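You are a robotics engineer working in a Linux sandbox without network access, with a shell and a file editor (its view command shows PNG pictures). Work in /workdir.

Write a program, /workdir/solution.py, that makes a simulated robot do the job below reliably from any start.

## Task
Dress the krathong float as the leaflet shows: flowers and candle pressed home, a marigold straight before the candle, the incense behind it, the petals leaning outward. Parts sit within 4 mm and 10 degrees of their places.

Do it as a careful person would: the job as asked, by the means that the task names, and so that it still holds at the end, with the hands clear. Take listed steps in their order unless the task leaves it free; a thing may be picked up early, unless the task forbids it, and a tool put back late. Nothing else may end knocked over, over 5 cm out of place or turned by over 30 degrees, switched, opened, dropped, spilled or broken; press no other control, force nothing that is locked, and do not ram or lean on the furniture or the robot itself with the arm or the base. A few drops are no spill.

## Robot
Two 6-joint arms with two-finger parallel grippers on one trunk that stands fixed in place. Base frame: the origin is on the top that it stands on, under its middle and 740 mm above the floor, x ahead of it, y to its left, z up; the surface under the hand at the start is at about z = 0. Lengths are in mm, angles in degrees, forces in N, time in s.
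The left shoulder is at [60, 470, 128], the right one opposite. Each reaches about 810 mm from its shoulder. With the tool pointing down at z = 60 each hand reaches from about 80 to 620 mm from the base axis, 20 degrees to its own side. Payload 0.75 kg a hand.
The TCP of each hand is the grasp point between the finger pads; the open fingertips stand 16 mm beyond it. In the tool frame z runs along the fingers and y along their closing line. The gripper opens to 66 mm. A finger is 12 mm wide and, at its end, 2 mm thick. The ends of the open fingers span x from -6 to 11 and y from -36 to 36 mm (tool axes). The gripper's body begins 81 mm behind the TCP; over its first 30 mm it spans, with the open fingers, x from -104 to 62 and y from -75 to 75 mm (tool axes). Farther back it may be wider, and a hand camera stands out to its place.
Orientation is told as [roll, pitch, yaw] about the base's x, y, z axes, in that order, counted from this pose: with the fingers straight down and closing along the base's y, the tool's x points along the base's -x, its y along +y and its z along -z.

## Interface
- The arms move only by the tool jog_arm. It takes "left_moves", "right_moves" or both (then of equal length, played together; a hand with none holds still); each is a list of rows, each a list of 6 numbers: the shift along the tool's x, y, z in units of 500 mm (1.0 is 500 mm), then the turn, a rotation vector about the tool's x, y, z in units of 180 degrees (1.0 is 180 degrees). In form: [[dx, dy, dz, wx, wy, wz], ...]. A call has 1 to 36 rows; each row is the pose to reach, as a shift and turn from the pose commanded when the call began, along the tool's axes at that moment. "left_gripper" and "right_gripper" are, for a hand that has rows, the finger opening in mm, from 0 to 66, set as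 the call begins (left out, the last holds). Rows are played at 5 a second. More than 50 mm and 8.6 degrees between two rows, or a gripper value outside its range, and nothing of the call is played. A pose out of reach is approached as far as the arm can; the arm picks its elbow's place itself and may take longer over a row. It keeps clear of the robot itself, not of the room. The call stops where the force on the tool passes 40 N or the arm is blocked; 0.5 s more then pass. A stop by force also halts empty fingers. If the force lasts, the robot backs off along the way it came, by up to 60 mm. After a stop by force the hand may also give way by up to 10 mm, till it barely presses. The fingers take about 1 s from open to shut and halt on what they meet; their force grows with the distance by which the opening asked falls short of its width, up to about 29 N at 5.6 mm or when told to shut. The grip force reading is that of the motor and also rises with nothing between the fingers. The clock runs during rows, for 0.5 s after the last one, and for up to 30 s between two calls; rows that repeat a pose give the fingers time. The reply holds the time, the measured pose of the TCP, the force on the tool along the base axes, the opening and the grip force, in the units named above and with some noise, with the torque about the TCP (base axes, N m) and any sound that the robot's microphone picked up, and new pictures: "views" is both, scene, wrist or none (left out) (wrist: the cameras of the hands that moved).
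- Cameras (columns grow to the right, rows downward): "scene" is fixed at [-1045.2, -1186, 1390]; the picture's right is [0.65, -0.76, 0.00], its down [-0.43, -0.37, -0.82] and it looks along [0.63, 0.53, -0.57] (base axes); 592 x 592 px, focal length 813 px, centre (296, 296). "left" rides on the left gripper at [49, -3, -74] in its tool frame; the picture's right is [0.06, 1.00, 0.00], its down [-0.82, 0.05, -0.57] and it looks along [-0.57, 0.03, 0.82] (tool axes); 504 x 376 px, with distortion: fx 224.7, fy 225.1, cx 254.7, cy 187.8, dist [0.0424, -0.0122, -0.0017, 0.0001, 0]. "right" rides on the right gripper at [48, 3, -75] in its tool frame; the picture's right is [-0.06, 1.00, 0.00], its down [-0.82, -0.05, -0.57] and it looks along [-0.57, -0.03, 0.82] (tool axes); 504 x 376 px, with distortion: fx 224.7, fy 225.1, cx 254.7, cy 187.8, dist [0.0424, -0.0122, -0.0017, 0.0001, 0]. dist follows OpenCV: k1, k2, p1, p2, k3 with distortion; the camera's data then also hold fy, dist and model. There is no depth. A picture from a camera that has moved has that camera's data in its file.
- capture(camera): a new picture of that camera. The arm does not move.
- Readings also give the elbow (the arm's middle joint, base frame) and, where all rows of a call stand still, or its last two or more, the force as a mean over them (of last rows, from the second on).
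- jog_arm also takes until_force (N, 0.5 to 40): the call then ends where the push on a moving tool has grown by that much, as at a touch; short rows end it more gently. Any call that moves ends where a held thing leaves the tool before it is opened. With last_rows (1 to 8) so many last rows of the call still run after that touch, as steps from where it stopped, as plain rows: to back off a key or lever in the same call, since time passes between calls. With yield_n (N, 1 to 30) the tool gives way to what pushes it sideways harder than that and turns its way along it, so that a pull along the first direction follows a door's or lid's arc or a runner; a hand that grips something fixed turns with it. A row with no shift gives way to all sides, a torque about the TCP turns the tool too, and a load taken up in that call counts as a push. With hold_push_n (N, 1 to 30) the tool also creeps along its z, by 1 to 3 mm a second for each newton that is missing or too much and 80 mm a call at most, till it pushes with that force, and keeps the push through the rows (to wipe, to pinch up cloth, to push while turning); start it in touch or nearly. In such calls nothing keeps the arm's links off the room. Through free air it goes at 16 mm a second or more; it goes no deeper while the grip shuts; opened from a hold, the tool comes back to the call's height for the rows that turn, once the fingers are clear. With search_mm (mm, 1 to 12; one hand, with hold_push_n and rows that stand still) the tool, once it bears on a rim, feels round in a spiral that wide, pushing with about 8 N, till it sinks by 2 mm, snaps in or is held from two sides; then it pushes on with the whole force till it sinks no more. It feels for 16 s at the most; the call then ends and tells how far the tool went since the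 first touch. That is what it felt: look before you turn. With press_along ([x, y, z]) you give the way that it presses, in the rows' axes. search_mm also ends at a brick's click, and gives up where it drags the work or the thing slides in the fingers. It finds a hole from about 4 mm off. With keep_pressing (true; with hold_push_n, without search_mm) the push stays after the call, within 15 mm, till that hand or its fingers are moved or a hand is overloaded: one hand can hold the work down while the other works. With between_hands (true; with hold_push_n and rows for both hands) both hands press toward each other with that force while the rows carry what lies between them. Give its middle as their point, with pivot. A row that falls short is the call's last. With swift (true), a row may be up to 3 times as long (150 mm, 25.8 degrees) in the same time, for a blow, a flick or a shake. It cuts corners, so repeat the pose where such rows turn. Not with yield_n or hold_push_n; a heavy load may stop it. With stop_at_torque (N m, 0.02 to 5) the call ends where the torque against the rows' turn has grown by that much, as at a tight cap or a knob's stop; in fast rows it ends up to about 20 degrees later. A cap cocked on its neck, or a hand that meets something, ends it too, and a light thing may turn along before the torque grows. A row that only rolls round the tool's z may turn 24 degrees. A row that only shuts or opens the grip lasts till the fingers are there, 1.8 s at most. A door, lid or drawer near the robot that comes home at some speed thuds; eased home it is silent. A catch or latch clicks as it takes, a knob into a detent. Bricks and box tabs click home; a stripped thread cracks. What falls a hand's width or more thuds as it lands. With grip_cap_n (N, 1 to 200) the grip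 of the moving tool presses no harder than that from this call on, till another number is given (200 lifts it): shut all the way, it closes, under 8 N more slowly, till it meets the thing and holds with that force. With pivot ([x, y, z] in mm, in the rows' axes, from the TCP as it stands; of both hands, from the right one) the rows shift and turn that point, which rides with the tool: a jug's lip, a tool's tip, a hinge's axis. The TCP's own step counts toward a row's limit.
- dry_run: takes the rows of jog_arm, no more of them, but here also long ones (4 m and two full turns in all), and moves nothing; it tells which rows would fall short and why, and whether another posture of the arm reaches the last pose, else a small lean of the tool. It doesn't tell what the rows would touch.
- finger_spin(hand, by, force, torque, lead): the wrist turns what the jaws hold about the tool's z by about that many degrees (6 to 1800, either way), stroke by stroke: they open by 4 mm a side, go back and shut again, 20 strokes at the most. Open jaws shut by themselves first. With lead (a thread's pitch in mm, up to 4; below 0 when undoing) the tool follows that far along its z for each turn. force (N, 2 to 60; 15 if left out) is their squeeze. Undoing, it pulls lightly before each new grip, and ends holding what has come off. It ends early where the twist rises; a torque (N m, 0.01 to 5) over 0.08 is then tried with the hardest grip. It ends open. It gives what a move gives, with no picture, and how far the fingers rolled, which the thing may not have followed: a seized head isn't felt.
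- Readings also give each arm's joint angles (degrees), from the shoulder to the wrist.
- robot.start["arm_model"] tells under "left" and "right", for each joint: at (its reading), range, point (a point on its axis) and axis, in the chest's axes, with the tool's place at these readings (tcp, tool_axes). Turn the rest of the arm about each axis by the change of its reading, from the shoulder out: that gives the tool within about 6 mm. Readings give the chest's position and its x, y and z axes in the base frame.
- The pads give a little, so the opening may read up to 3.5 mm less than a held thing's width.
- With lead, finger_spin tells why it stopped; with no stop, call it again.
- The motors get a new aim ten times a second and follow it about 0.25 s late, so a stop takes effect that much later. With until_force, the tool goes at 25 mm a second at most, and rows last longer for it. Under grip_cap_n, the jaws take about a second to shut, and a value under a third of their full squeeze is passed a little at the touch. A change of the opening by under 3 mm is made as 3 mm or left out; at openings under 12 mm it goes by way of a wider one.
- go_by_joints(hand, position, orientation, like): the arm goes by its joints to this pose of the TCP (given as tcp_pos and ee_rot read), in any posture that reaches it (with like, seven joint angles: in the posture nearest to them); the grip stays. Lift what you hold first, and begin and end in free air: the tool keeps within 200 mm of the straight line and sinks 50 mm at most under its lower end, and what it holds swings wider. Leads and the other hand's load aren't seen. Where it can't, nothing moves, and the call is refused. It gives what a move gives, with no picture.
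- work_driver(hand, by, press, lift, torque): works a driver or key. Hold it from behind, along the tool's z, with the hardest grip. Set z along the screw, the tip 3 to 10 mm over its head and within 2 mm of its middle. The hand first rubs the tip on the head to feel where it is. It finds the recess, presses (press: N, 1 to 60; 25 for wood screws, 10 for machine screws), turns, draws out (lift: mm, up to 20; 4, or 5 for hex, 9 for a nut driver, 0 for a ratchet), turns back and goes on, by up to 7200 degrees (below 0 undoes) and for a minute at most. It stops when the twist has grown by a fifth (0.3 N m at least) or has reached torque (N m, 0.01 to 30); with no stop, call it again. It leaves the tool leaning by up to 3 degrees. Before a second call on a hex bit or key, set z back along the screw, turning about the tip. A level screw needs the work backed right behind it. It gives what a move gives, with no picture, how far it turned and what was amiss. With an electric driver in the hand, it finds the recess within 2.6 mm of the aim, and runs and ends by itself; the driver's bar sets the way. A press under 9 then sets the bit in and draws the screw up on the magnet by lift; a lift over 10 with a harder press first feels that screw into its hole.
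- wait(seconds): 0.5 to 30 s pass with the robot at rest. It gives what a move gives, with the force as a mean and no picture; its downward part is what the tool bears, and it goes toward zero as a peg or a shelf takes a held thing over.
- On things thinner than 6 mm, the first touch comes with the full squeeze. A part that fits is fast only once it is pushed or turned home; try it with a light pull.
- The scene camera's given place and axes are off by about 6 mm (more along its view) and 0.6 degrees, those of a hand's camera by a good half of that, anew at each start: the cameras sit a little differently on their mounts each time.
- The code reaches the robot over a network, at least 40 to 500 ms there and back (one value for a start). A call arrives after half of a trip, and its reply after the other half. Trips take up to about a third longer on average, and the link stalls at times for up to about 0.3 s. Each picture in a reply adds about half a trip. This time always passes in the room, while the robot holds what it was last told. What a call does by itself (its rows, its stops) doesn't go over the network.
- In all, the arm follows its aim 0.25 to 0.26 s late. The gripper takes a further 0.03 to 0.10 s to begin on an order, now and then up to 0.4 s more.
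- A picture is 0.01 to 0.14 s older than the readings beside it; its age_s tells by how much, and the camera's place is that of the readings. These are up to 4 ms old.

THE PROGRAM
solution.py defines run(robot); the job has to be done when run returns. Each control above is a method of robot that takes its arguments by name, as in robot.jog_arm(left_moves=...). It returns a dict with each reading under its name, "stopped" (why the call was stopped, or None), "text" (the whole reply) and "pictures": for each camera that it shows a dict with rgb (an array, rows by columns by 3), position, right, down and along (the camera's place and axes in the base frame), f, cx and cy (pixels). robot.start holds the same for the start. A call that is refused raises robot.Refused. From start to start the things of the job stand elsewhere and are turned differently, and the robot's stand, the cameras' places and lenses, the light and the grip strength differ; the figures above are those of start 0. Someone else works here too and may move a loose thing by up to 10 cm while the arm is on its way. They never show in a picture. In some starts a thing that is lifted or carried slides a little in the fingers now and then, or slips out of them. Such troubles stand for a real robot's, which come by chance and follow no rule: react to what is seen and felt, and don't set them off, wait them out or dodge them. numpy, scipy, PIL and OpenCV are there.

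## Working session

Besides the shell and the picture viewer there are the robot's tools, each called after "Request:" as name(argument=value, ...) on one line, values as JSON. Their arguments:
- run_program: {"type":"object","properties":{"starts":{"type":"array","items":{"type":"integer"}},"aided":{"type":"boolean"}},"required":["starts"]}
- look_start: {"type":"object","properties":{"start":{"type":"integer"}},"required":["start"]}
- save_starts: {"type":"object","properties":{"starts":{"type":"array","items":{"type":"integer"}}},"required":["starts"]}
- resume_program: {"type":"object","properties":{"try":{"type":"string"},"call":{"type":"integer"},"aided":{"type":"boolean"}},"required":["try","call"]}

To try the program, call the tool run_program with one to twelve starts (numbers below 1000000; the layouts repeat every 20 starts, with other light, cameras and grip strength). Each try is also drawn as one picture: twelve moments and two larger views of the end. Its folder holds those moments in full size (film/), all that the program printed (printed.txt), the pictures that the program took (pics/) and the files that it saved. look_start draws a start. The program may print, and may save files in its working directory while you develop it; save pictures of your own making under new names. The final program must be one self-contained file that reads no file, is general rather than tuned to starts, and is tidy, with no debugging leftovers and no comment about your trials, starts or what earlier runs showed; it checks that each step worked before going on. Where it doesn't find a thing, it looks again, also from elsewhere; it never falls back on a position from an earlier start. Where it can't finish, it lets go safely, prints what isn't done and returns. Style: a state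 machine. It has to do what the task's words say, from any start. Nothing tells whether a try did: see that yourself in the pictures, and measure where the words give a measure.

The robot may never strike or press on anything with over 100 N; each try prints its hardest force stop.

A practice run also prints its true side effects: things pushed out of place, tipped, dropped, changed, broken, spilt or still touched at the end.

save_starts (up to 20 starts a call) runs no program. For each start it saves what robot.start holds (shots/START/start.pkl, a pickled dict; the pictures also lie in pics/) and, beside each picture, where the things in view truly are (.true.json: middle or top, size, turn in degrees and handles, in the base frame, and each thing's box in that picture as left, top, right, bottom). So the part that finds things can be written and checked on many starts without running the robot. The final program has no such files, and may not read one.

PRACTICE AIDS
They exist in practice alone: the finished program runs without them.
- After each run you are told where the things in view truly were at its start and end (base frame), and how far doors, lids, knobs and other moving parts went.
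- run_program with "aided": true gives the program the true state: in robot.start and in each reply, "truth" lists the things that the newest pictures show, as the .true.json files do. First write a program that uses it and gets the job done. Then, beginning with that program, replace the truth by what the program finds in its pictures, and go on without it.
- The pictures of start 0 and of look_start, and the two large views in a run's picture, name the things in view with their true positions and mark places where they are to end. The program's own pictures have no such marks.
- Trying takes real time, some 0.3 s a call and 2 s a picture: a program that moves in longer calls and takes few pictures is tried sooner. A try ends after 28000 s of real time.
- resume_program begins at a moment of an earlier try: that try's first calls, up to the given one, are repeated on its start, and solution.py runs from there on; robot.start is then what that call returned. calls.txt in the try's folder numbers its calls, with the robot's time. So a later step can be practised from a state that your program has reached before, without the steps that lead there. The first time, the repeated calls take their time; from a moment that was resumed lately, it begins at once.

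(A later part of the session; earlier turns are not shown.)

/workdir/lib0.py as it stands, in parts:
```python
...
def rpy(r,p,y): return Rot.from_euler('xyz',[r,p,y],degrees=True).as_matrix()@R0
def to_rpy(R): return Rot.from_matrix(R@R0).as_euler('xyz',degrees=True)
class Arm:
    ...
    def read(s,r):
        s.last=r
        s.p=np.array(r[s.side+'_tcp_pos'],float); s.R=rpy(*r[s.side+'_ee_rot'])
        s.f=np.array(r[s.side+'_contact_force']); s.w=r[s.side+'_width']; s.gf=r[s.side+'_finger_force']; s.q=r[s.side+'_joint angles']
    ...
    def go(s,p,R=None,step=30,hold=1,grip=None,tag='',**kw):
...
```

```bash
cd /workdir; cat > tmp/mm.py <<'E'
import sys,cv2,numpy as np
# mm.py out cols scale files...
out,cols,sc=sys.argv[1],int(sys.argv[2]),float(sys.argv[3])
ims=[]
for f in sys.argv[4:]:
    im=cv2.imread(f)
    if '_left' in f or '_right' in f: im=im[::-1,::-1].copy()
    im=cv2.resize(im,None,fx=sc,fy=sc,interpolation=cv2.INTER_CUBIC if sc>1 else cv2.INTER_AREA)
    cv2.putText(im,f.split('/')[-1][:-4],(3,14),0,.5,(0,255,255),1)
    ims.append(im)
h=max(i.shape[0] for i in ims); w=max(i.shape[1] for i in ims)
M=np.zeros((h*((len(ims)+cols-1)//cols),w*cols,3),np.uint8)
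for k,i in enumerate(ims): M[k//cols*h:k//cols*h+i.shape[0],k%cols*w:k%cols*w+i.shape[1]]=i
cv2.imwrite(out,M)
E
P=runs/003_start1/pics; python3 tmp/mm.py tmp/a.jpg 2 1.5 $P/003_right.png $P/004_right.png $P/006_right.png $P/008_right.png; python3 tmp/mm.py tmp/b.jpg 3 1 $P/007_right.png $P/009_right.png $P/012_right.png  $P/015_left.png $P/016_left.png $P/017_left.png
```

```text
(no output)
```

View /workdir/tmp/a.jpg

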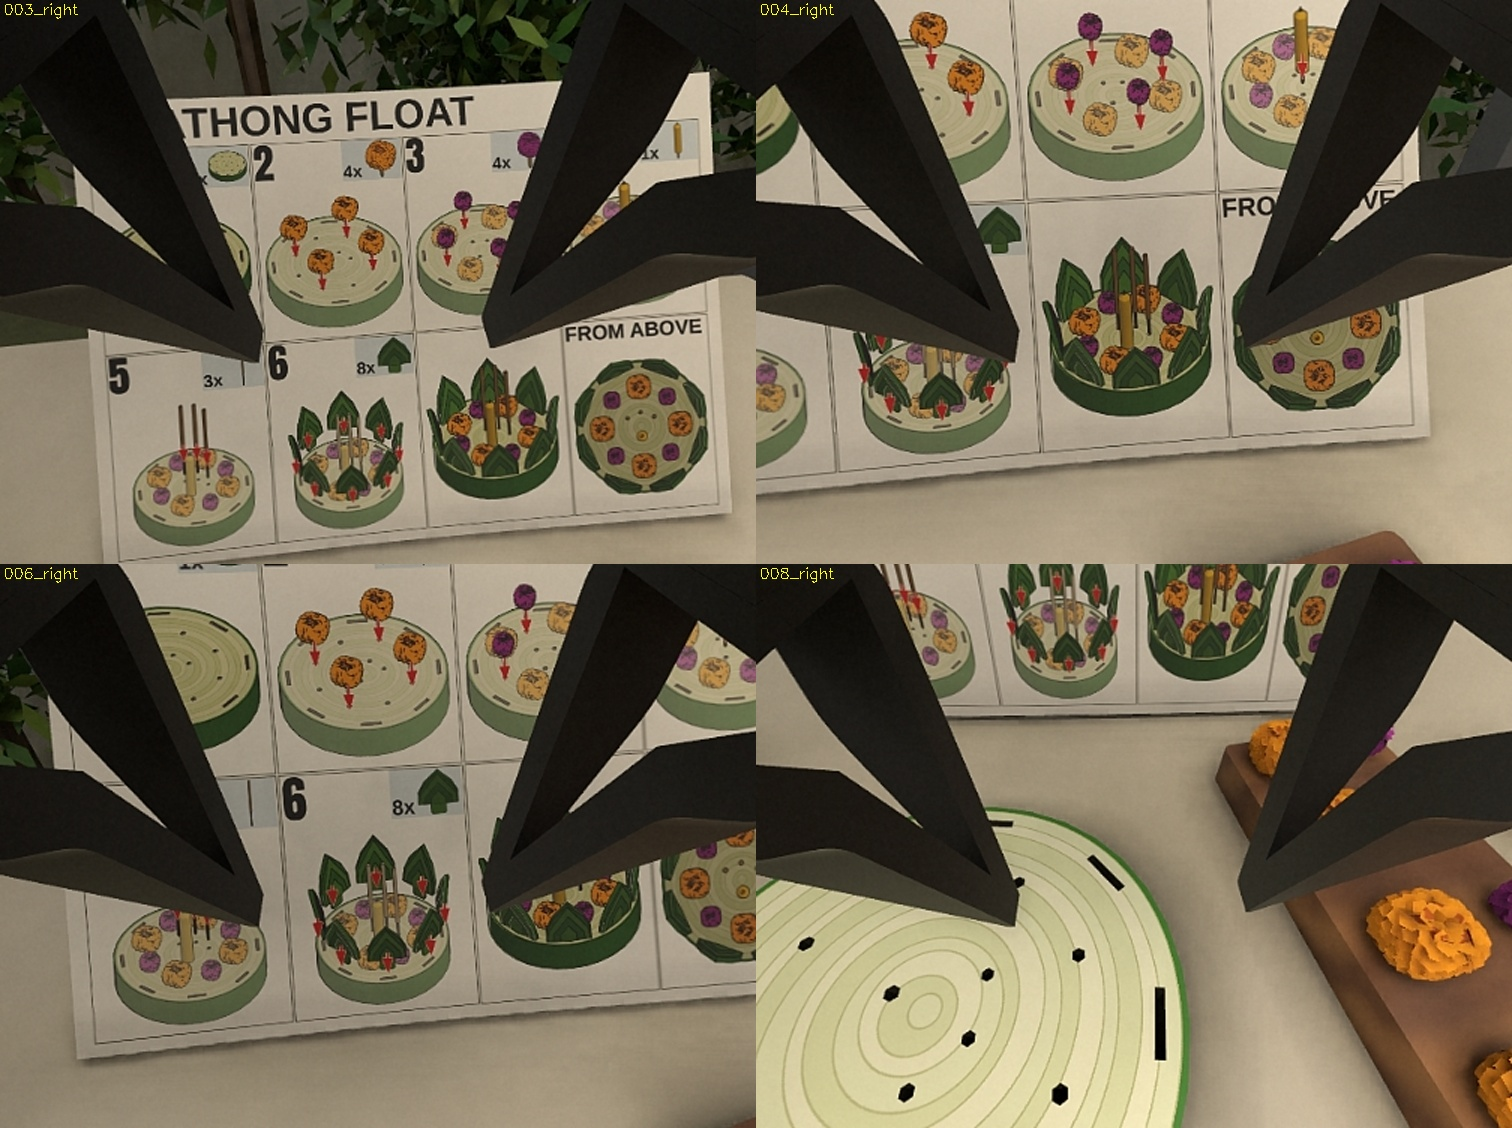

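View /workdir/tmp/b.jpg

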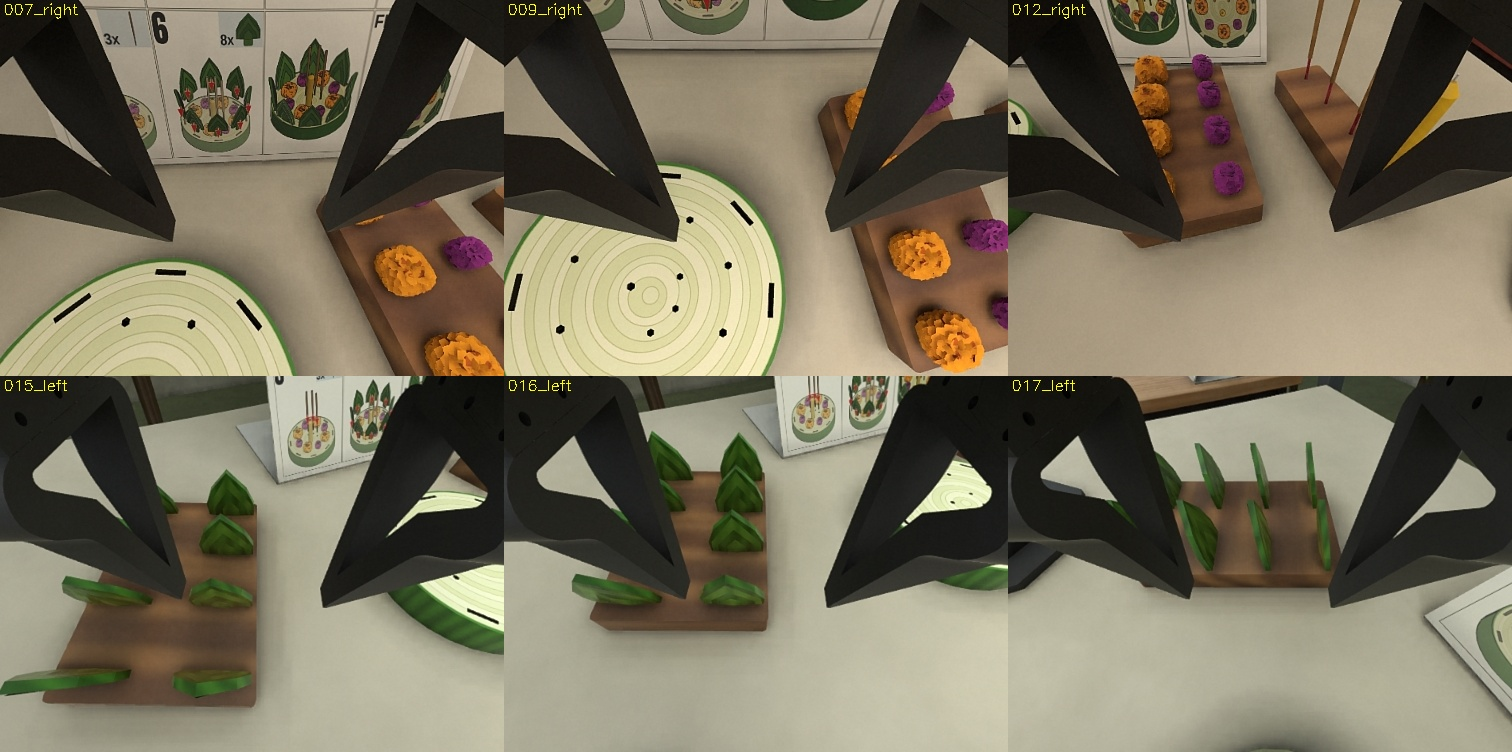

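```bash
cd /workdir; cat > tmp/rect.py <<'E'
import pickle,numpy as np,cv2,json,glob
def proj(p,X):
    X=np.asarray(X,float)-p['position']; R=np.array([p['right'],p['down'],p['along']]); c=X@R.T
    x=c[...,0]/c[...,2]; y=c[...,1]/c[...,2]
    if 'dist' in p:
        k1,k2,p1,p2,k3=p['dist']; r=x*x+y*y; g=1+k1*r+k2*r*r+k3*r**3
        x,y=x*g+2*p1*x*y+p2*(r+2*x*x),y*g+p1*(r+2*y*y)+2*p2*x*y
    return np.stack([x*p['f']+p['cx'],y*p.get('fy',p['f'])+p['cy']],-1)
def rect(p,c,yaw,z=36,s=2.5,h=110):
    g=np.arange(-h,h,1/s); u,v=np.meshgrid(g,-g); a=np.radians(yaw)
    X=np.stack([c[0]+u*np.cos(a)-v*np.sin(a),c[1]+u*np.sin(a)+v*np.cos(a),0*u+z],-1)
    m=proj(p,X).astype(np.float32)
    return cv2.remap(p['rgb'][:,:,::-1],m[...,0],m[...,1],cv2.INTER_CUBIC)
if __name__=='__main__':
    L=pickle.load(open('runs/003_start1/log.pkl','rb'))
    ims=[rect(L[6]['pictures']['right'],(243,61),148)]
    for s,c,y in[(15,(216,136),109),(10,(222,-13),89)]:
        d=pickle.load(open(f'shots/{s}/start.pkl','rb')); ims.append(rect(d['pictures']['scene'],c,y))
    cv2.imwrite('tmp/a.jpg',np.hstack(ims))
    for s in range(20):
        T={}
        for f in glob.glob(f'shots/{s}/pics/*.true.json'):
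            for t in json.load(open(f))['things']: T[(t['name'],tuple(t['centre']))]=t
        print(s,[int(t['yaw']) for t in T.values() if 'petal' in t['name']],[(t['centre'],t['yaw'],t['tilt']) for t in T.values() if t['tilt']>5], set(t['name'] for t in T.values())-{'banana trunk slice','folded leaf petal','incense stick','marigold flower','globe amaranth flower'} or '')
E
python3 tmp/rect.py
```

```text
0 [93, -90, -90, -90, -90, -90, -90, -90] [([256.0, 346.0, 28.0], 93.0, 79)] 
1 [-115, -115, -115, -115, -115, -115, -115, -115] [] 
2 [-101, -101, -101, -101, -101, -101, -101, -101] [] 
3 [-73, -73, -73, -73, -73, -73, -73, -73] [] 
4 [-73, -73, -73, -73, -73, -73, -73, -73] [] 
5 [-82, -82, -82, -82, -82, -82, -82, -82] [] 
6 [-93, -93, -93, -93, -93, -93, -93, -93] [] 
7 [-105, -105, -105, -105, -105, -105, -105] [] 
8 [-126, -126, -126, -126, -126, -126, -126, -126] [] 
9 [-101, -101, -101, -101, -101, -101, -101] [] 
10 [-99, -99, -99, -99, -99, -99, -99, -99] [] 
11 [-109, -109, -109, -109, -109, -109, -109, -109] [] 
12 [-87, -87, -87, -87, -87, -87] [] 
13 [-118, -118, -118, -118, -118, -118, -118, -118] [] 
14 [-106, -106, -106, -106, -106, -106, -106, -106] [] 
15 [-84, -84, -84, -84, -84, -84, -84, -84] [] 
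16 [-115, -115, -115, -115, -115, -115, -115, -115] [] 
17 [-68, -68, -68, -68, -68, -68, -68, -68] [] 
18 [-84, -84, -84, -84, -84, -84, -84, -84] [] 
19 [-69, -69, -69, -69, -69, -69, -68, -69] [([411.0, 397.0, 28.0], -68.0, 79)] 
```

View /workdir/tmp/a.jpg

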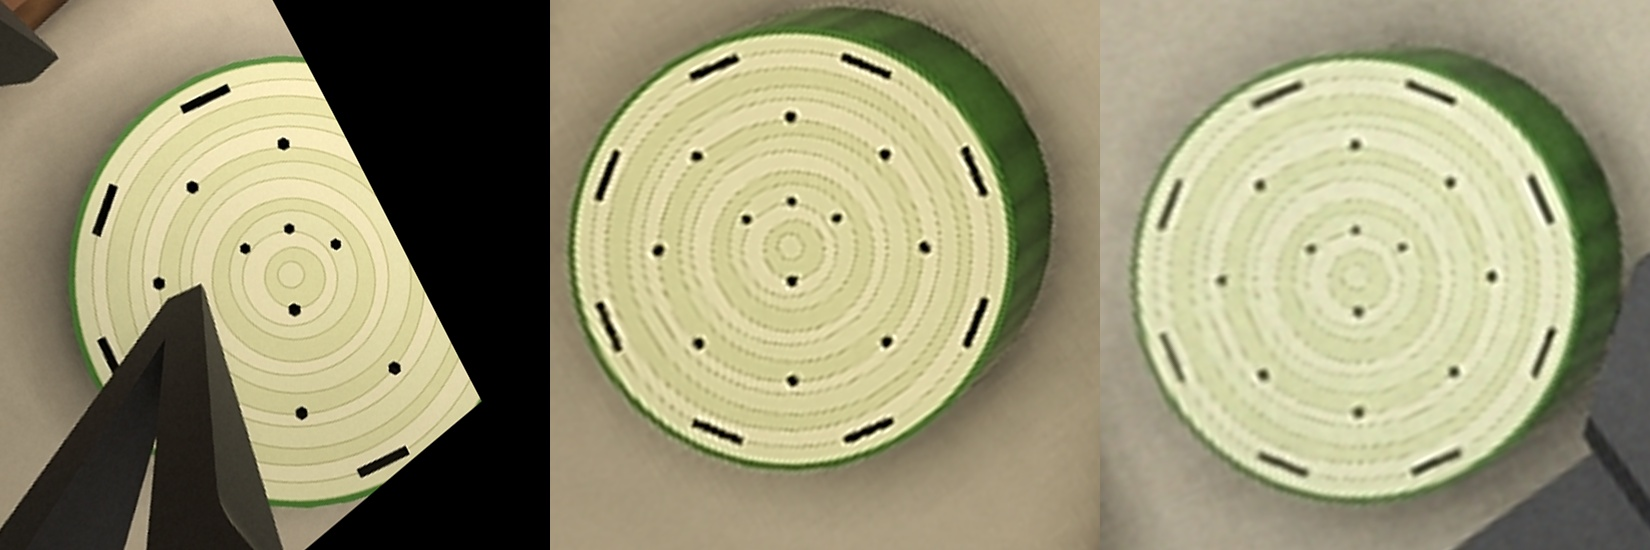

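```bash
cd /workdir; cat >> lib0.py <<'E'

def Rx(a): return Rot.from_rotvec([a,0,0],degrees=True).as_matrix()
def Ry(a): return Rot.from_rotvec([0,a,0],degrees=True).as_matrix()
def Rz(a): return Rot.from_rotvec([0,0,a],degrees=True).as_matrix()
class Kin:
    def __init__(s,start,side):
        m=start['arm_model'][side]; k=[0,1,3,4,5,6]
        C=np.array(start['chest axes']).T; o=np.array(start['chest position'])
        s.at=np.array(m['at'])[k]; s.pt=np.array(m['point'])[k]@C.T+o
        s.ax=np.array(m['axis'])[k]@C.T; s.ax/=np.linalg.norm(s.ax,axis=1)[:,None]
        s.range=np.array(m['range'])[k]
        s.tcp=C@m['tcp']+o; s.R=Rot.from_matrix(C@np.array(m['tool_axes']).T).as_matrix()
    def fk(s,q,full=False):
        R=np.eye(3); t=np.zeros(3); P=[];A=[]
        for j in range(6):
            P.append(R@s.pt[j]+t); A.append(R@s.ax[j])
            r=Rot.from_rotvec(s.ax[j]*(q[j]-s.at[j]),degrees=True).as_matrix()
            t=t+R@(s.pt[j]-r@s.pt[j]); R=R@r
        p=R@s.tcp+t; R=R@s.R
        if full: return p,R,np.array(P),np.array(A)
        return p,R
    def jac(s,q):
        p,R,P,A=s.fk(q,True)
        return np.vstack([np.cross(A,p-P).T*np.pi/180,A.T])
    def ik(s,p,R,q):
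        q=np.array(q,float)
        for _ in range(60):
            p1,R1=s.fk(q); e=np.r_[p-p1,Rot.from_matrix(R@R1.T).as_rotvec(degrees=True)]
            if np.abs(e).max()<1e-4: break
            d=np.linalg.solve(s.jac(q),e); q+=d*min(1,15/np.abs(d).max())
        return q
def q6(r,side): return np.array(r[side+'_joint angles'])[[0,1,3,4,5,6]]
E
cat > solution.py <<'E'
import sys; sys.path.insert(0,'/workdir')
from lib0 import *
def run(robot):
    L=Arm(robot,'left'); R=Arm(robot,'right')
    log=[dict(robot.start)]
    B=np.array([222,-13,0.])
    def rec(a,r,kind):
        r=dict(r); r['cp']=a.cp.copy(); r['cR']=a.cR.copy(); r['side']=a.side; r['kind']=kind; log.append(r)
    def gbj(a,p,o):
        r=robot.go_by_joints(hand=a.side,position=[float(v) for v in p],orientation=[float(v) for v in o]); a.read(r); a.cp=np.array(p,float); a.cR=rpy(*o); rec(a,r,'gbj')
        print('gbj',r['clock'],(a.p-a.cp).round(1),a.q)
    gbj(L,[300,300,250],[0,0,0])
    def tour(a,yaws):
        gbj(a,B+[0,0,180],[0,0,0])
        for yaw,pitch,h,back in yaws:
            Rm=rpy(0,pitch,yaw); p=B+[0,0,h]-Rz(yaw)@[back,0,0]
            r=a.go(p,Rm,views='wrist'); rec(a,r,'pic')
    tour(R,[(0,0,130,20),(0,0,90,0),(0,0,70,-20),(45,0,90,0),(90,0,90,0),(135,0,90,0),(180,0,90,0),(135,0,90,0),(70,0,90,0),(70,-20,70,0),(70,20,100,-30),(70,0,150,30),(70,0,75,40),(70,0,75,-40),(0,0,90,0)])
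    # friction: small steps
    a=R
    for ax in range(3):
        for d in [1]*8+[-1]*14+[1]*6:
            p=a.cp.copy(); p[ax]+=d*1.0
            r=a.go(p,hold=0,views='wrist' if ax==1 and len(log)%2 else 'none'); rec(a,r,'fr%d'%ax)
    r=robot.wait(seconds=3); rec(a,r,'wait')
    gbj(R,[300,-300,280],[0,0,0])
    tour(L,[(0,0,130,20),(0,0,90,0),(0,0,70,-20),(-45,0,90,0),(-90,0,90,0),(-135,0,90,0),(-180,0,90,0),(-135,0,90,0),(-70,0,90,0),(-70,-20,70,0),(-70,20,100,-30),(-70,0,150,30),(-70,0,75,40),(-70,0,75,-40),(0,0,90,0),(45,0,90,0),(90,0,90,0)])
    pickle.dump(log,open('log.pkl','wb'))
    print('.'*3000)
E
```

```text
(no output)
```

Request:
run_program(starts=[10])

```text
start 10: the program ran to its end; ended at 156 s after 121 calls; force stops 0; side effects: none; picture: runs/004_start10/film.png
truly, at the start (base frame, mm): banana trunk slice middle [222.0, -13.0, 18.0], turned 89.0 degrees; folded leaf petal middle [328.0, 276.0, 50.0], turned -99.0 degrees; folded leaf petal middle [314.0, 187.0, 50.0], turned -99.0 degrees; folded leaf petal middle [385.0, 268.0, 50.0], turned -99.0 degrees; folded leaf petal middle [372.0, 179.0, 50.0], turned -99.0 degrees; folded leaf petal middle [442.0, 259.0, 50.0], turned -99.0 degrees; folded leaf petal middle [429.0, 170.0, 50.0], turned -99.0 degrees; folded leaf petal middle [500.0, 250.0, 50.0], turned -99.0 degrees; folded leaf petal middle [486.0, 161.0, 50.0], turned -99.0 degrees; incense stick middle [368.0, -369.0, 74.0], turned -63.0 degrees; incense stick middle [413.0, -346.0, 74.0], turned -63.0 degrees; incense stick middle [458.0, -323.0, 74.0], turned -63.0 degrees; marigold flower middle [282.0, -180.0, 28.0], turned -79.0 degrees; globe amaranth flower middle [293.0, -234.0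, 27.0], turned -79.0 degrees; marigold flower middle [336.0, -170.0, 28.0], turned -79.0 degrees; globe amaranth flower middle [347.0, -223.0, 27.0], turned -79.0 degrees
truly, at the end (base frame, mm): banana trunk slice middle [222.0, -13.0, 18.0], turned 89.0 degrees; folded leaf petal middle [328.0, 276.0, 50.0], turned -99.0 degrees; folded leaf petal middle [314.0, 187.0, 50.0], turned -99.0 degrees; folded leaf petal middle [385.0, 268.0, 50.0], turned -99.0 degrees; folded leaf petal middle [372.0, 179.0, 50.0], turned -99.0 degrees; folded leaf petal middle [442.0, 259.0, 50.0], turned -99.0 degrees; folded leaf petal middle [429.0, 170.0, 50.0], turned -99.0 degrees; folded leaf petal middle [500.0, 250.0, 50.0], turned -99.0 degrees; folded leaf petal middle [486.0, 161.0, 50.0], turned -99.0 degrees; incense stick middle [368.0, -369.0, 74.0], turned -63.0 degrees; incense stick middle [413.0, -346.0, 74.0], turned -63.0 degrees; incense stick middle [458.0, -323.0, 74.0], turned -63.0 degrees; marigold flower middle [282.0, -180.0, 28.0], turned -79.0 degrees; globe amaranth flower middle [293.0, -234.0, 27.0], turned -79.0 degrees; marigold flower middle [336.0, -170.0, 28.0], turned -79.0 degrees; globe amaranth flower middle [347.0, -223.0, 27.0], turned -79.0 degrees
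................................................................................................................................................................................................................................................................................................................................................................................................................................................................................................................................................................................................................................................................................................................................................................................................................................................................................................................................................................................................................................................................................................................................................................................................................................................................................................................................................................................................................................................................................................................................................................................................................................................................................................................................................................................................................................................................................................................................................................................................................................................................................................................................................................................................................................................................................................................................................................................................................................................................................................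...................................................................................................
```

```bash
cd /workdir; ls runs; grep -E "^gbj" runs/004*/printed.txt
```

```text
002_start1
003_start1
004_start10
gbj 2.0 [ 0.9 -2.  -5.6] [35.5, -11.1, 0.0, 99.1, 0.0, 93.3, 35.4]
gbj 3.4 [-2.4 -3.3 -8.5] [70.6, 26.4, 0.0, 63.5, 0.1, 91.8, 69.8]
gbj 118.3 [ 2.   2.5 -6.1] [35.5, -10.6, 0.0, 93.0, 0.0, 98.7, 35.5]
gbj 120.1 [-0.6  2.3 -9.5] [71.4, 32.8, 0.0, 52.9, 0.1, 95.7, 70.9]
```

```bash
cd /workdir; cat > vis0.py <<'E'
import numpy as np,cv2
from scipy.spatial.transform import Rotation as Rot
from scipy.optimize import least_squares
def pattern(r1=53,r2=79,c=-14,i0=18,ix=18,iy=12):
    a=np.radians(np.arange(8)*45.); b=a+np.radians(22.5)
    return np.vstack([np.c_[r1*np.cos(a),r1*np.sin(a)],[[0,c],[0,i0],[ix,iy],[-ix,iy]],np.c_[r2*np.cos(b),r2*np.sin(b)]])
def camR(p): return Rot.from_matrix(np.array([p['right'],p['down'],p['along']]).T).as_matrix()
def K(p): return np.array([[p['f'],0,p['cx']],[0,p.get('fy',p['f']),p['cy']],[0,0,1.]]),np.array(p.get('dist',[0]*5),float)
def norm(p,uv):
    k,d=K(p); return cv2.undistortPointsIter(np.asarray(uv,float).reshape(-1,1,2),k,d,None,None,(3,30,1e-9)).reshape(-1,2)
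def blobs(p):
    g=p['rgb'].astype(np.float32)[:,:,:2].mean(2)
    bg=cv2.morphologyEx(g,cv2.MORPH_CLOSE,cv2.getStructuringElement(cv2.MORPH_ELLIPSE,(21,21)))
    m=((g<0.5*bg)&(bg>100)).astype(np.uint8)
    n,lab,st,cen=cv2.connectedComponentsWithStats(m)
    out=[]
    for i in range(1,n):
        x,y,w,h,a=st[i]
        if a<4 or a>1500 or x<3 or y<3 or x+w>g.shape[1]-3 or y+h>g.shape[0]-3: continue
        sl=np.s_[y-3:y+h+3,x-3:x+w+3]; k=(lab[sl]==i).astype(np.uint8)
        d2=cv2.dilate(k,np.ones((5,5),np.uint8))>0; ring=(cv2.dilate(k,np.ones((7,7),np.uint8))>0)&~d2
        b=np.median(g[sl][ring])
        if np.percentile(g[sl][ring],5)<0.55*b or b<100: continue
        wt=np.clip((0.8*b-g[sl])/(0.6*b),0,1)*d2
        yy,xx=np.mgrid[sl]
        out.append([(wt*xx).sum()/wt.sum(),(wt*yy).sum()/wt.sum(),wt.sum(),g[sl][k>0].min()/b])
    return np.array(out).reshape(-1,4)
def fit(p,B,yaw,P=None):
    P=pattern() if P is None else P
    b=blobs(p); n=norm(p,b[:,:2]); Rc=camR(p); C=np.array(p['position'],float)
    d=np.c_[n,np.ones(len(n))]@Rc.T; X=(C+d*((36-C[2])/d[:,2])[:,None])[:,:2]
    a=np.radians(yaw); Rb=np.array([[np.cos(a),-np.sin(a)],[np.sin(a),np.cos(a)]])
    W=np.c_[P@Rb.T+B,np.full(len(P),36.)]
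    best=None
    for i in range(len(X)):
        for j in range(len(W)):
            s=W[j,:2]-X[i]
            if np.linalg.norm(s)>30: continue
            D=np.linalg.norm(X[:,None]+s-W[None,:,:2],axis=2); sc=np.exp(-(D.min(1)/6)**2).sum()
            if best is None or sc>best[0]: best=(sc,D)
    D=best[1]; I=np.where(D.min(1)<8)[0]; J=D.argmin(1)[I]
    x=np.zeros(6)
    def pr(x,W):
        c=(W-C-x[:3])@(Rot.from_rotvec(x[3:],degrees=True).as_matrix()@Rc); return c[:,:2]/c[:,2:]
    for it in range(4):
        r=least_squares(lambda x:np.r_[((pr(x,W[J])-n[I])*p['f']).ravel(),x*0.005],x,loss='soft_l1',f_scale=.5); x=r.x
        D=np.linalg.norm(n[:,None]-pr(x,W)[None],axis=2)*p['f']; I=np.where(D.min(1)<[8,4,2,2][it])[0]; J=D.argmin(1)[I]
    return dict(x=x,I=I,J=J,n=n,b=b,rms=np.sqrt((D.min(1)[I]**2).mean()),C=C+x[:3],R=Rot.from_rotvec(x[3:],degrees=True).as_matrix()@Rc)
E
cat > tmp/an1.py <<'E'
import sys; sys.path.insert(0,'.')
from lib0 import *; from vis0 import *
np.set_printoptions(precision=1,suppress=True,linewidth=200)
L=pickle.load(open('runs/004_start10/log.pkl','rb'))
obs=[]
for r in L[1:]:
    if not r.get('pictures'): continue
    s=r['side']; p=r['pictures'][s]; f=fit(p,np.array([222,-13]),89)
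    tp=np.array(r[s+'_tcp_pos']); dR=Rot.from_rotvec(f['x'][3:],degrees=True).as_matrix()
    tt=f['C']+dR@(tp-p['position'])
    print(s[0],r['kind'],to_rpy(r['cR']).round(0),tp,len(f['I']),'%.2f'%f['rms'],'dTCP',tt-tp,'dR',f['x'][3:],'tool',r['cR'].T@f['x'][3:])
    obs.append((p,f))
pickle.dump(obs,open('tmp/obs.pkl','wb'))
E
python3 tmp/an1.py
```

```text
r pic [0. 0. 0.] [202.7 -14.6 119.6] 15 0.49 dTCP [ 0.9  5.4 -0.3] dR [-0.2 -1.1  1.1] tool [ 0.2 -1.1 -1.1]
r pic [0. 0. 0.] [220.1 -15.2  86.5] 16 0.70 dTCP [0.9 4.7 0.1] dR [-0.3 -1.1  1.1] tool [ 0.3 -1.1 -1.1]
r pic [0. 0. 0.] [239.8 -17.9  64.4] 9 0.67 dTCP [ 0.7  4.4 -0. ] dR [-0.2 -1.2  1.1] tool [ 0.2 -1.2 -1.1]
r pic [ 0.  0. 45.] [222.8 -17.2  71.4] 14 0.85 dTCP [-1.   4.2 -0.1] dR [-0.4 -1.3  1.2] tool [ 1.2 -0.6 -1.2]
r pic [ 0.  0. 90.] [221.8 -16.6  72.7] 14 0.88 dTCP [-2.4  2.5 -0.2] dR [-0.3 -1.6  1.2] tool [ 1.6  0.3 -1.2]
r pic [  0.   0. 135.] [222.2 -17.1  73.1] 13 0.79 dTCP [-2.1  0.4 -0.1] dR [-0.1 -1.7  1.2] tool [ 1.1  1.3 -1.2]
r pic [  0.   0. 180.] [221.9 -16.6  73.6] 13 0.77 dTCP [-0.2 -0.8  0.1] dR [ 0.1 -1.7  1.2] tool [ 0.1  1.7 -1.2]
r pic [  0.   0. 135.] [221.9 -16.5  74. ] 13 0.70 dTCP [-1.8  0.2 -0.1] dR [-0.1 -1.7  1.2] tool [ 1.1  1.3 -1.2]
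r pic [ 0.  0. 70.] [221.  -16.8  74.3] 12 0.79 dTCP [-2.1  3.1 -0.2] dR [-0.3 -1.4  1.2] tool [ 1.4 -0.2 -1.2]
r pic [ -0. -20.  70.] [222.7 -16.   57.9] 9 0.62 dTCP [-3.5  1.7  0.6] dR [-0.3 -1.7  1.3] tool [ 1.2 -0.3 -1.8]
r pic [ 0. 20. 70.] [230.9  13.7  91.4] 11 0.66 dTCP [-1.7  5.8 -1.6] dR [-0.5 -1.   0.7] tool [ 1.3  0.2 -0.3]
r pic [ 0.  0. 70.] [212.7 -42.5 136. ] 18 0.46 dTCP [-2.5  4.2  0.4] dR [-0.4 -1.4  1.1] tool [ 1.5 -0.1 -1.1]
r pic [ 0.  0. 70.] [208.3 -53.   71.6] 16 0.64 dTCP [-2.5  2.9  0.4] dR [-0.5 -1.4  1.3] tool [ 1.5 -0.  -1.3]
r pic [ 0.  0. 70.] [234.1  20.9  65.4] 9 0.74 dTCP [-1.   3.3 -0.2] dR [-0.4 -0.4  1.6] tool [ 0.5  0.3 -1.6]
r pic [0. 0. 0.] [221.2 -16.   73.5] 13 0.81 dTCP [ 0.9  4.8 -0.3] dR [-0.3 -1.   1.1] tool [ 0.3 -1.  -1.1]
r fr1 [0. 0. 0.] [219.2 -15.7  76.8] 14 0.79 dTCP [ 0.9  4.8 -0.2] dR [-0.3 -1.1  1.2] tool [ 0.3 -1.1 -1.2]
r fr1 [0. 0. 0.] [219.8 -13.7  80.1] 15 0.79 dTCP [ 0.8  4.8 -0.1] dR [-0.2 -1.1  1.1] tool [ 0.2 -1.1 -1.1]
r fr1 [0. 0. 0.] [220.5 -11.8  81.9] 15 0.78 dTCP [ 0.7  4.8 -0.2] dR [-0.2 -1.1  1.1] tool [ 0.2 -1.1 -1.1]
r fr1 [0. 0. 0.] [221.3  -9.6  81.2] 15 0.79 dTCP [ 0.7  4.8 -0. ] dR [-0.2 -1.1  1.1] tool [ 0.2 -1.1 -1.1]
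r fr1 [0. 0. 0.] [221.4  -9.4  81.2] 15 0.79 dTCP [ 0.8  4.8 -0. ] dR [-0.2 -1.1  1.1] tool [ 0.2 -1.1 -1.1]
r fr1 [0. 0. 0.] [221.1  -9.9  79.4] 15 0.81 dTCP [0.9 4.7 0. ] dR [-0.2 -1.1  1.1] tool [ 0.2 -1.1 -1.1]
r fr1 [0. 0. 0.] [220.3 -12.3  76.1] 15 0.79 dTCP [ 0.8  4.9 -0.1] dR [-0.2 -1.1  1.1] tool [ 0.2 -1.1 -1.1]
r fr1 [0. 0. 0.] [219.5 -15.1  73.5] 14 0.84 dTCP [ 0.7  4.6 -0.1] dR [-0.3 -1.1  1.2] tool [ 0.3 -1.1 -1.2]
r fr1 [0. 0. 0.] [219.9 -17.2  73.3] 14 0.84 dTCP [ 0.7  4.8 -0.1] dR [-0.3 -1.1  1.2] tool [ 0.3 -1.1 -1.2]
r fr1 [0. 0. 0.] [219.7 -18.4  73.8] 14 0.80 dTCP [0.7 4.9 0. ] dR [-0.3 -1.1  1.1] tool [ 0.3 -1.1 -1.1]
r fr1 [0. 0. 0.] [219.3 -20.7  73.8] 14 0.83 dTCP [ 0.8  4.6 -0.4] dR [-0.3 -1.1  1.2] tool [ 0.3 -1.1 -1.2]
r fr1 [0. 0. 0.] [219.4 -20.8  74. ] 14 0.82 dTCP [ 0.8  4.6 -0.4] dR [-0.3 -1.1  1.1] tool [ 0.3 -1.1 -1.1]
r fr1 [0. 0. 0.] [219.4 -20.6  75. ] 14 0.85 dTCP [0.9 4.6 0.1] dR [-0.3 -1.1  1.2] tool [ 0.3 -1.1 -1.2]
r fr1 [0. 0. 0.] [220.3 -18.2  78.7] 14 0.82 dTCP [ 0.8  4.6 -0. ] dR [-0.3 -1.1  1.1] tool [ 0.3 -1.1 -1.1]
l pic [0. 0. 0.] [203.1 -12.2 112. ] 15 0.55 dTCP [ 3.2  4.  -3.8] dR [ 0.7 -0.6  1. ] tool [-0.7 -0.6 -1. ]
l pic [0. 0. 0.] [220.9 -11.8  84.3] 15 0.78 dTCP [ 2.9  3.3 -4. ] dR [ 0.7 -0.5  1. ] tool [-0.7 -0.5 -1. ]
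l pic [0. 0. 0.] [241.3  -9.9  64.1] 8 0.26 dTCP [ 2.7  3.4 -4.2] dR [ 0.8 -0.6  0.9] tool [-0.8 -0.6 -0.9]
l pic [  0.   0. -45.] [224.2  -9.3  70.4] 15 0.88 dTCP [ 4.   2.1 -4.1] dR [ 0.6 -0.3  0.9] tool [-0.7  0.2 -0.9]
l pic [  0.   0. -90.] [221.8  -8.7  72.1] 14 0.91 dTCP [ 4.   0.2 -4.3] dR [ 0.7 -0.2  1. ] tool [-0.2  0.7 -1. ]
l pic [   0.    0. -135.] [222.6  -9.6  72.2] 13 0.78 dTCP [ 1.9 -1.  -4.3] dR [ 1.  -0.   0.9] tool [ 0.7  0.7 -0.9]
l pic [   0.    0. -180.] [222.   -8.8  72.2] 12 0.85 dTCP [ 0.  -0.8 -4.3] dR [ 1.3 -0.2  0.9] tool [ 1.3  0.2 -0.9]
l pic [   0.    0. -135.] [221.9  -8.3  72. ] 14 0.91 dTCP [ 2.1 -1.  -4.3] dR [1.  0.1 1. ] tool [ 0.7  0.6 -1. ]
l pic [  0.   0. -70.] [222.   -8.   73.6] 12 0.79 dTCP [ 4.2  1.  -4. ] dR [ 0.6 -0.2  0.9] tool [-0.4  0.5 -0.9]
l pic [  0. -20. -70.] [222.9  -9.7  55.4] 8 0.09 dTCP [ 3.8 -0.9 -4.4] dR [0.3 0.2 0.7] tool [-0.1  0.4 -0.6]
l pic [ -0.  20. -70.] [229.7 -35.6  85.6] 11 0.74 dTCP [ 3.4  2.5 -4.2] dR [ 0.9 -0.4  1.1] tool [-0.2  0.7 -1.3]
l pic [  0.   0. -70.] [209.4  24.3 124.7] 18 0.45 dTCP [ 4.5  0.3 -3.5] dR [ 0.7 -0.1  0.9] tool [-0.3  0.6 -0.9]
l pic [  0.   0. -70.] [207.7  27.7  60.8] 16 0.69 dTCP [ 4.3  0.2 -4.1] dR [0.7 0.  0.8] tool [-0.2  0.6 -0.8]
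l pic [  0.   0. -70.] [231.2 -43.6  61. ] 9 0.80 dTCP [ 4.4  0.7 -4.3] dR [0.6 1.1 0.1] tool [ 0.8  0.9 -0.1]
l pic [0. 0. 0.] [219.   -7.   64.5] 14 0.99 dTCP [ 3.3  3.2 -4.4] dR [ 0.7 -0.4  0.9] tool [-0.7 -0.4 -0.9]
l pic [ 0.  0. 45.] [219.   -5.9  64.8] 14 1.04 dTCP [ 1.1  3.5 -4.4] dR [ 0.9 -0.5  0.9] tool [-0.3 -1.  -0.9]
l pic [ 0.  0. 90.] [218.9  -6.3  65.2] 11 0.19 dTCP [-0.8  2.2 -4.6] dR [ 1.2 -0.4  0.9] tool [ 0.4 -1.2 -0.9]
```

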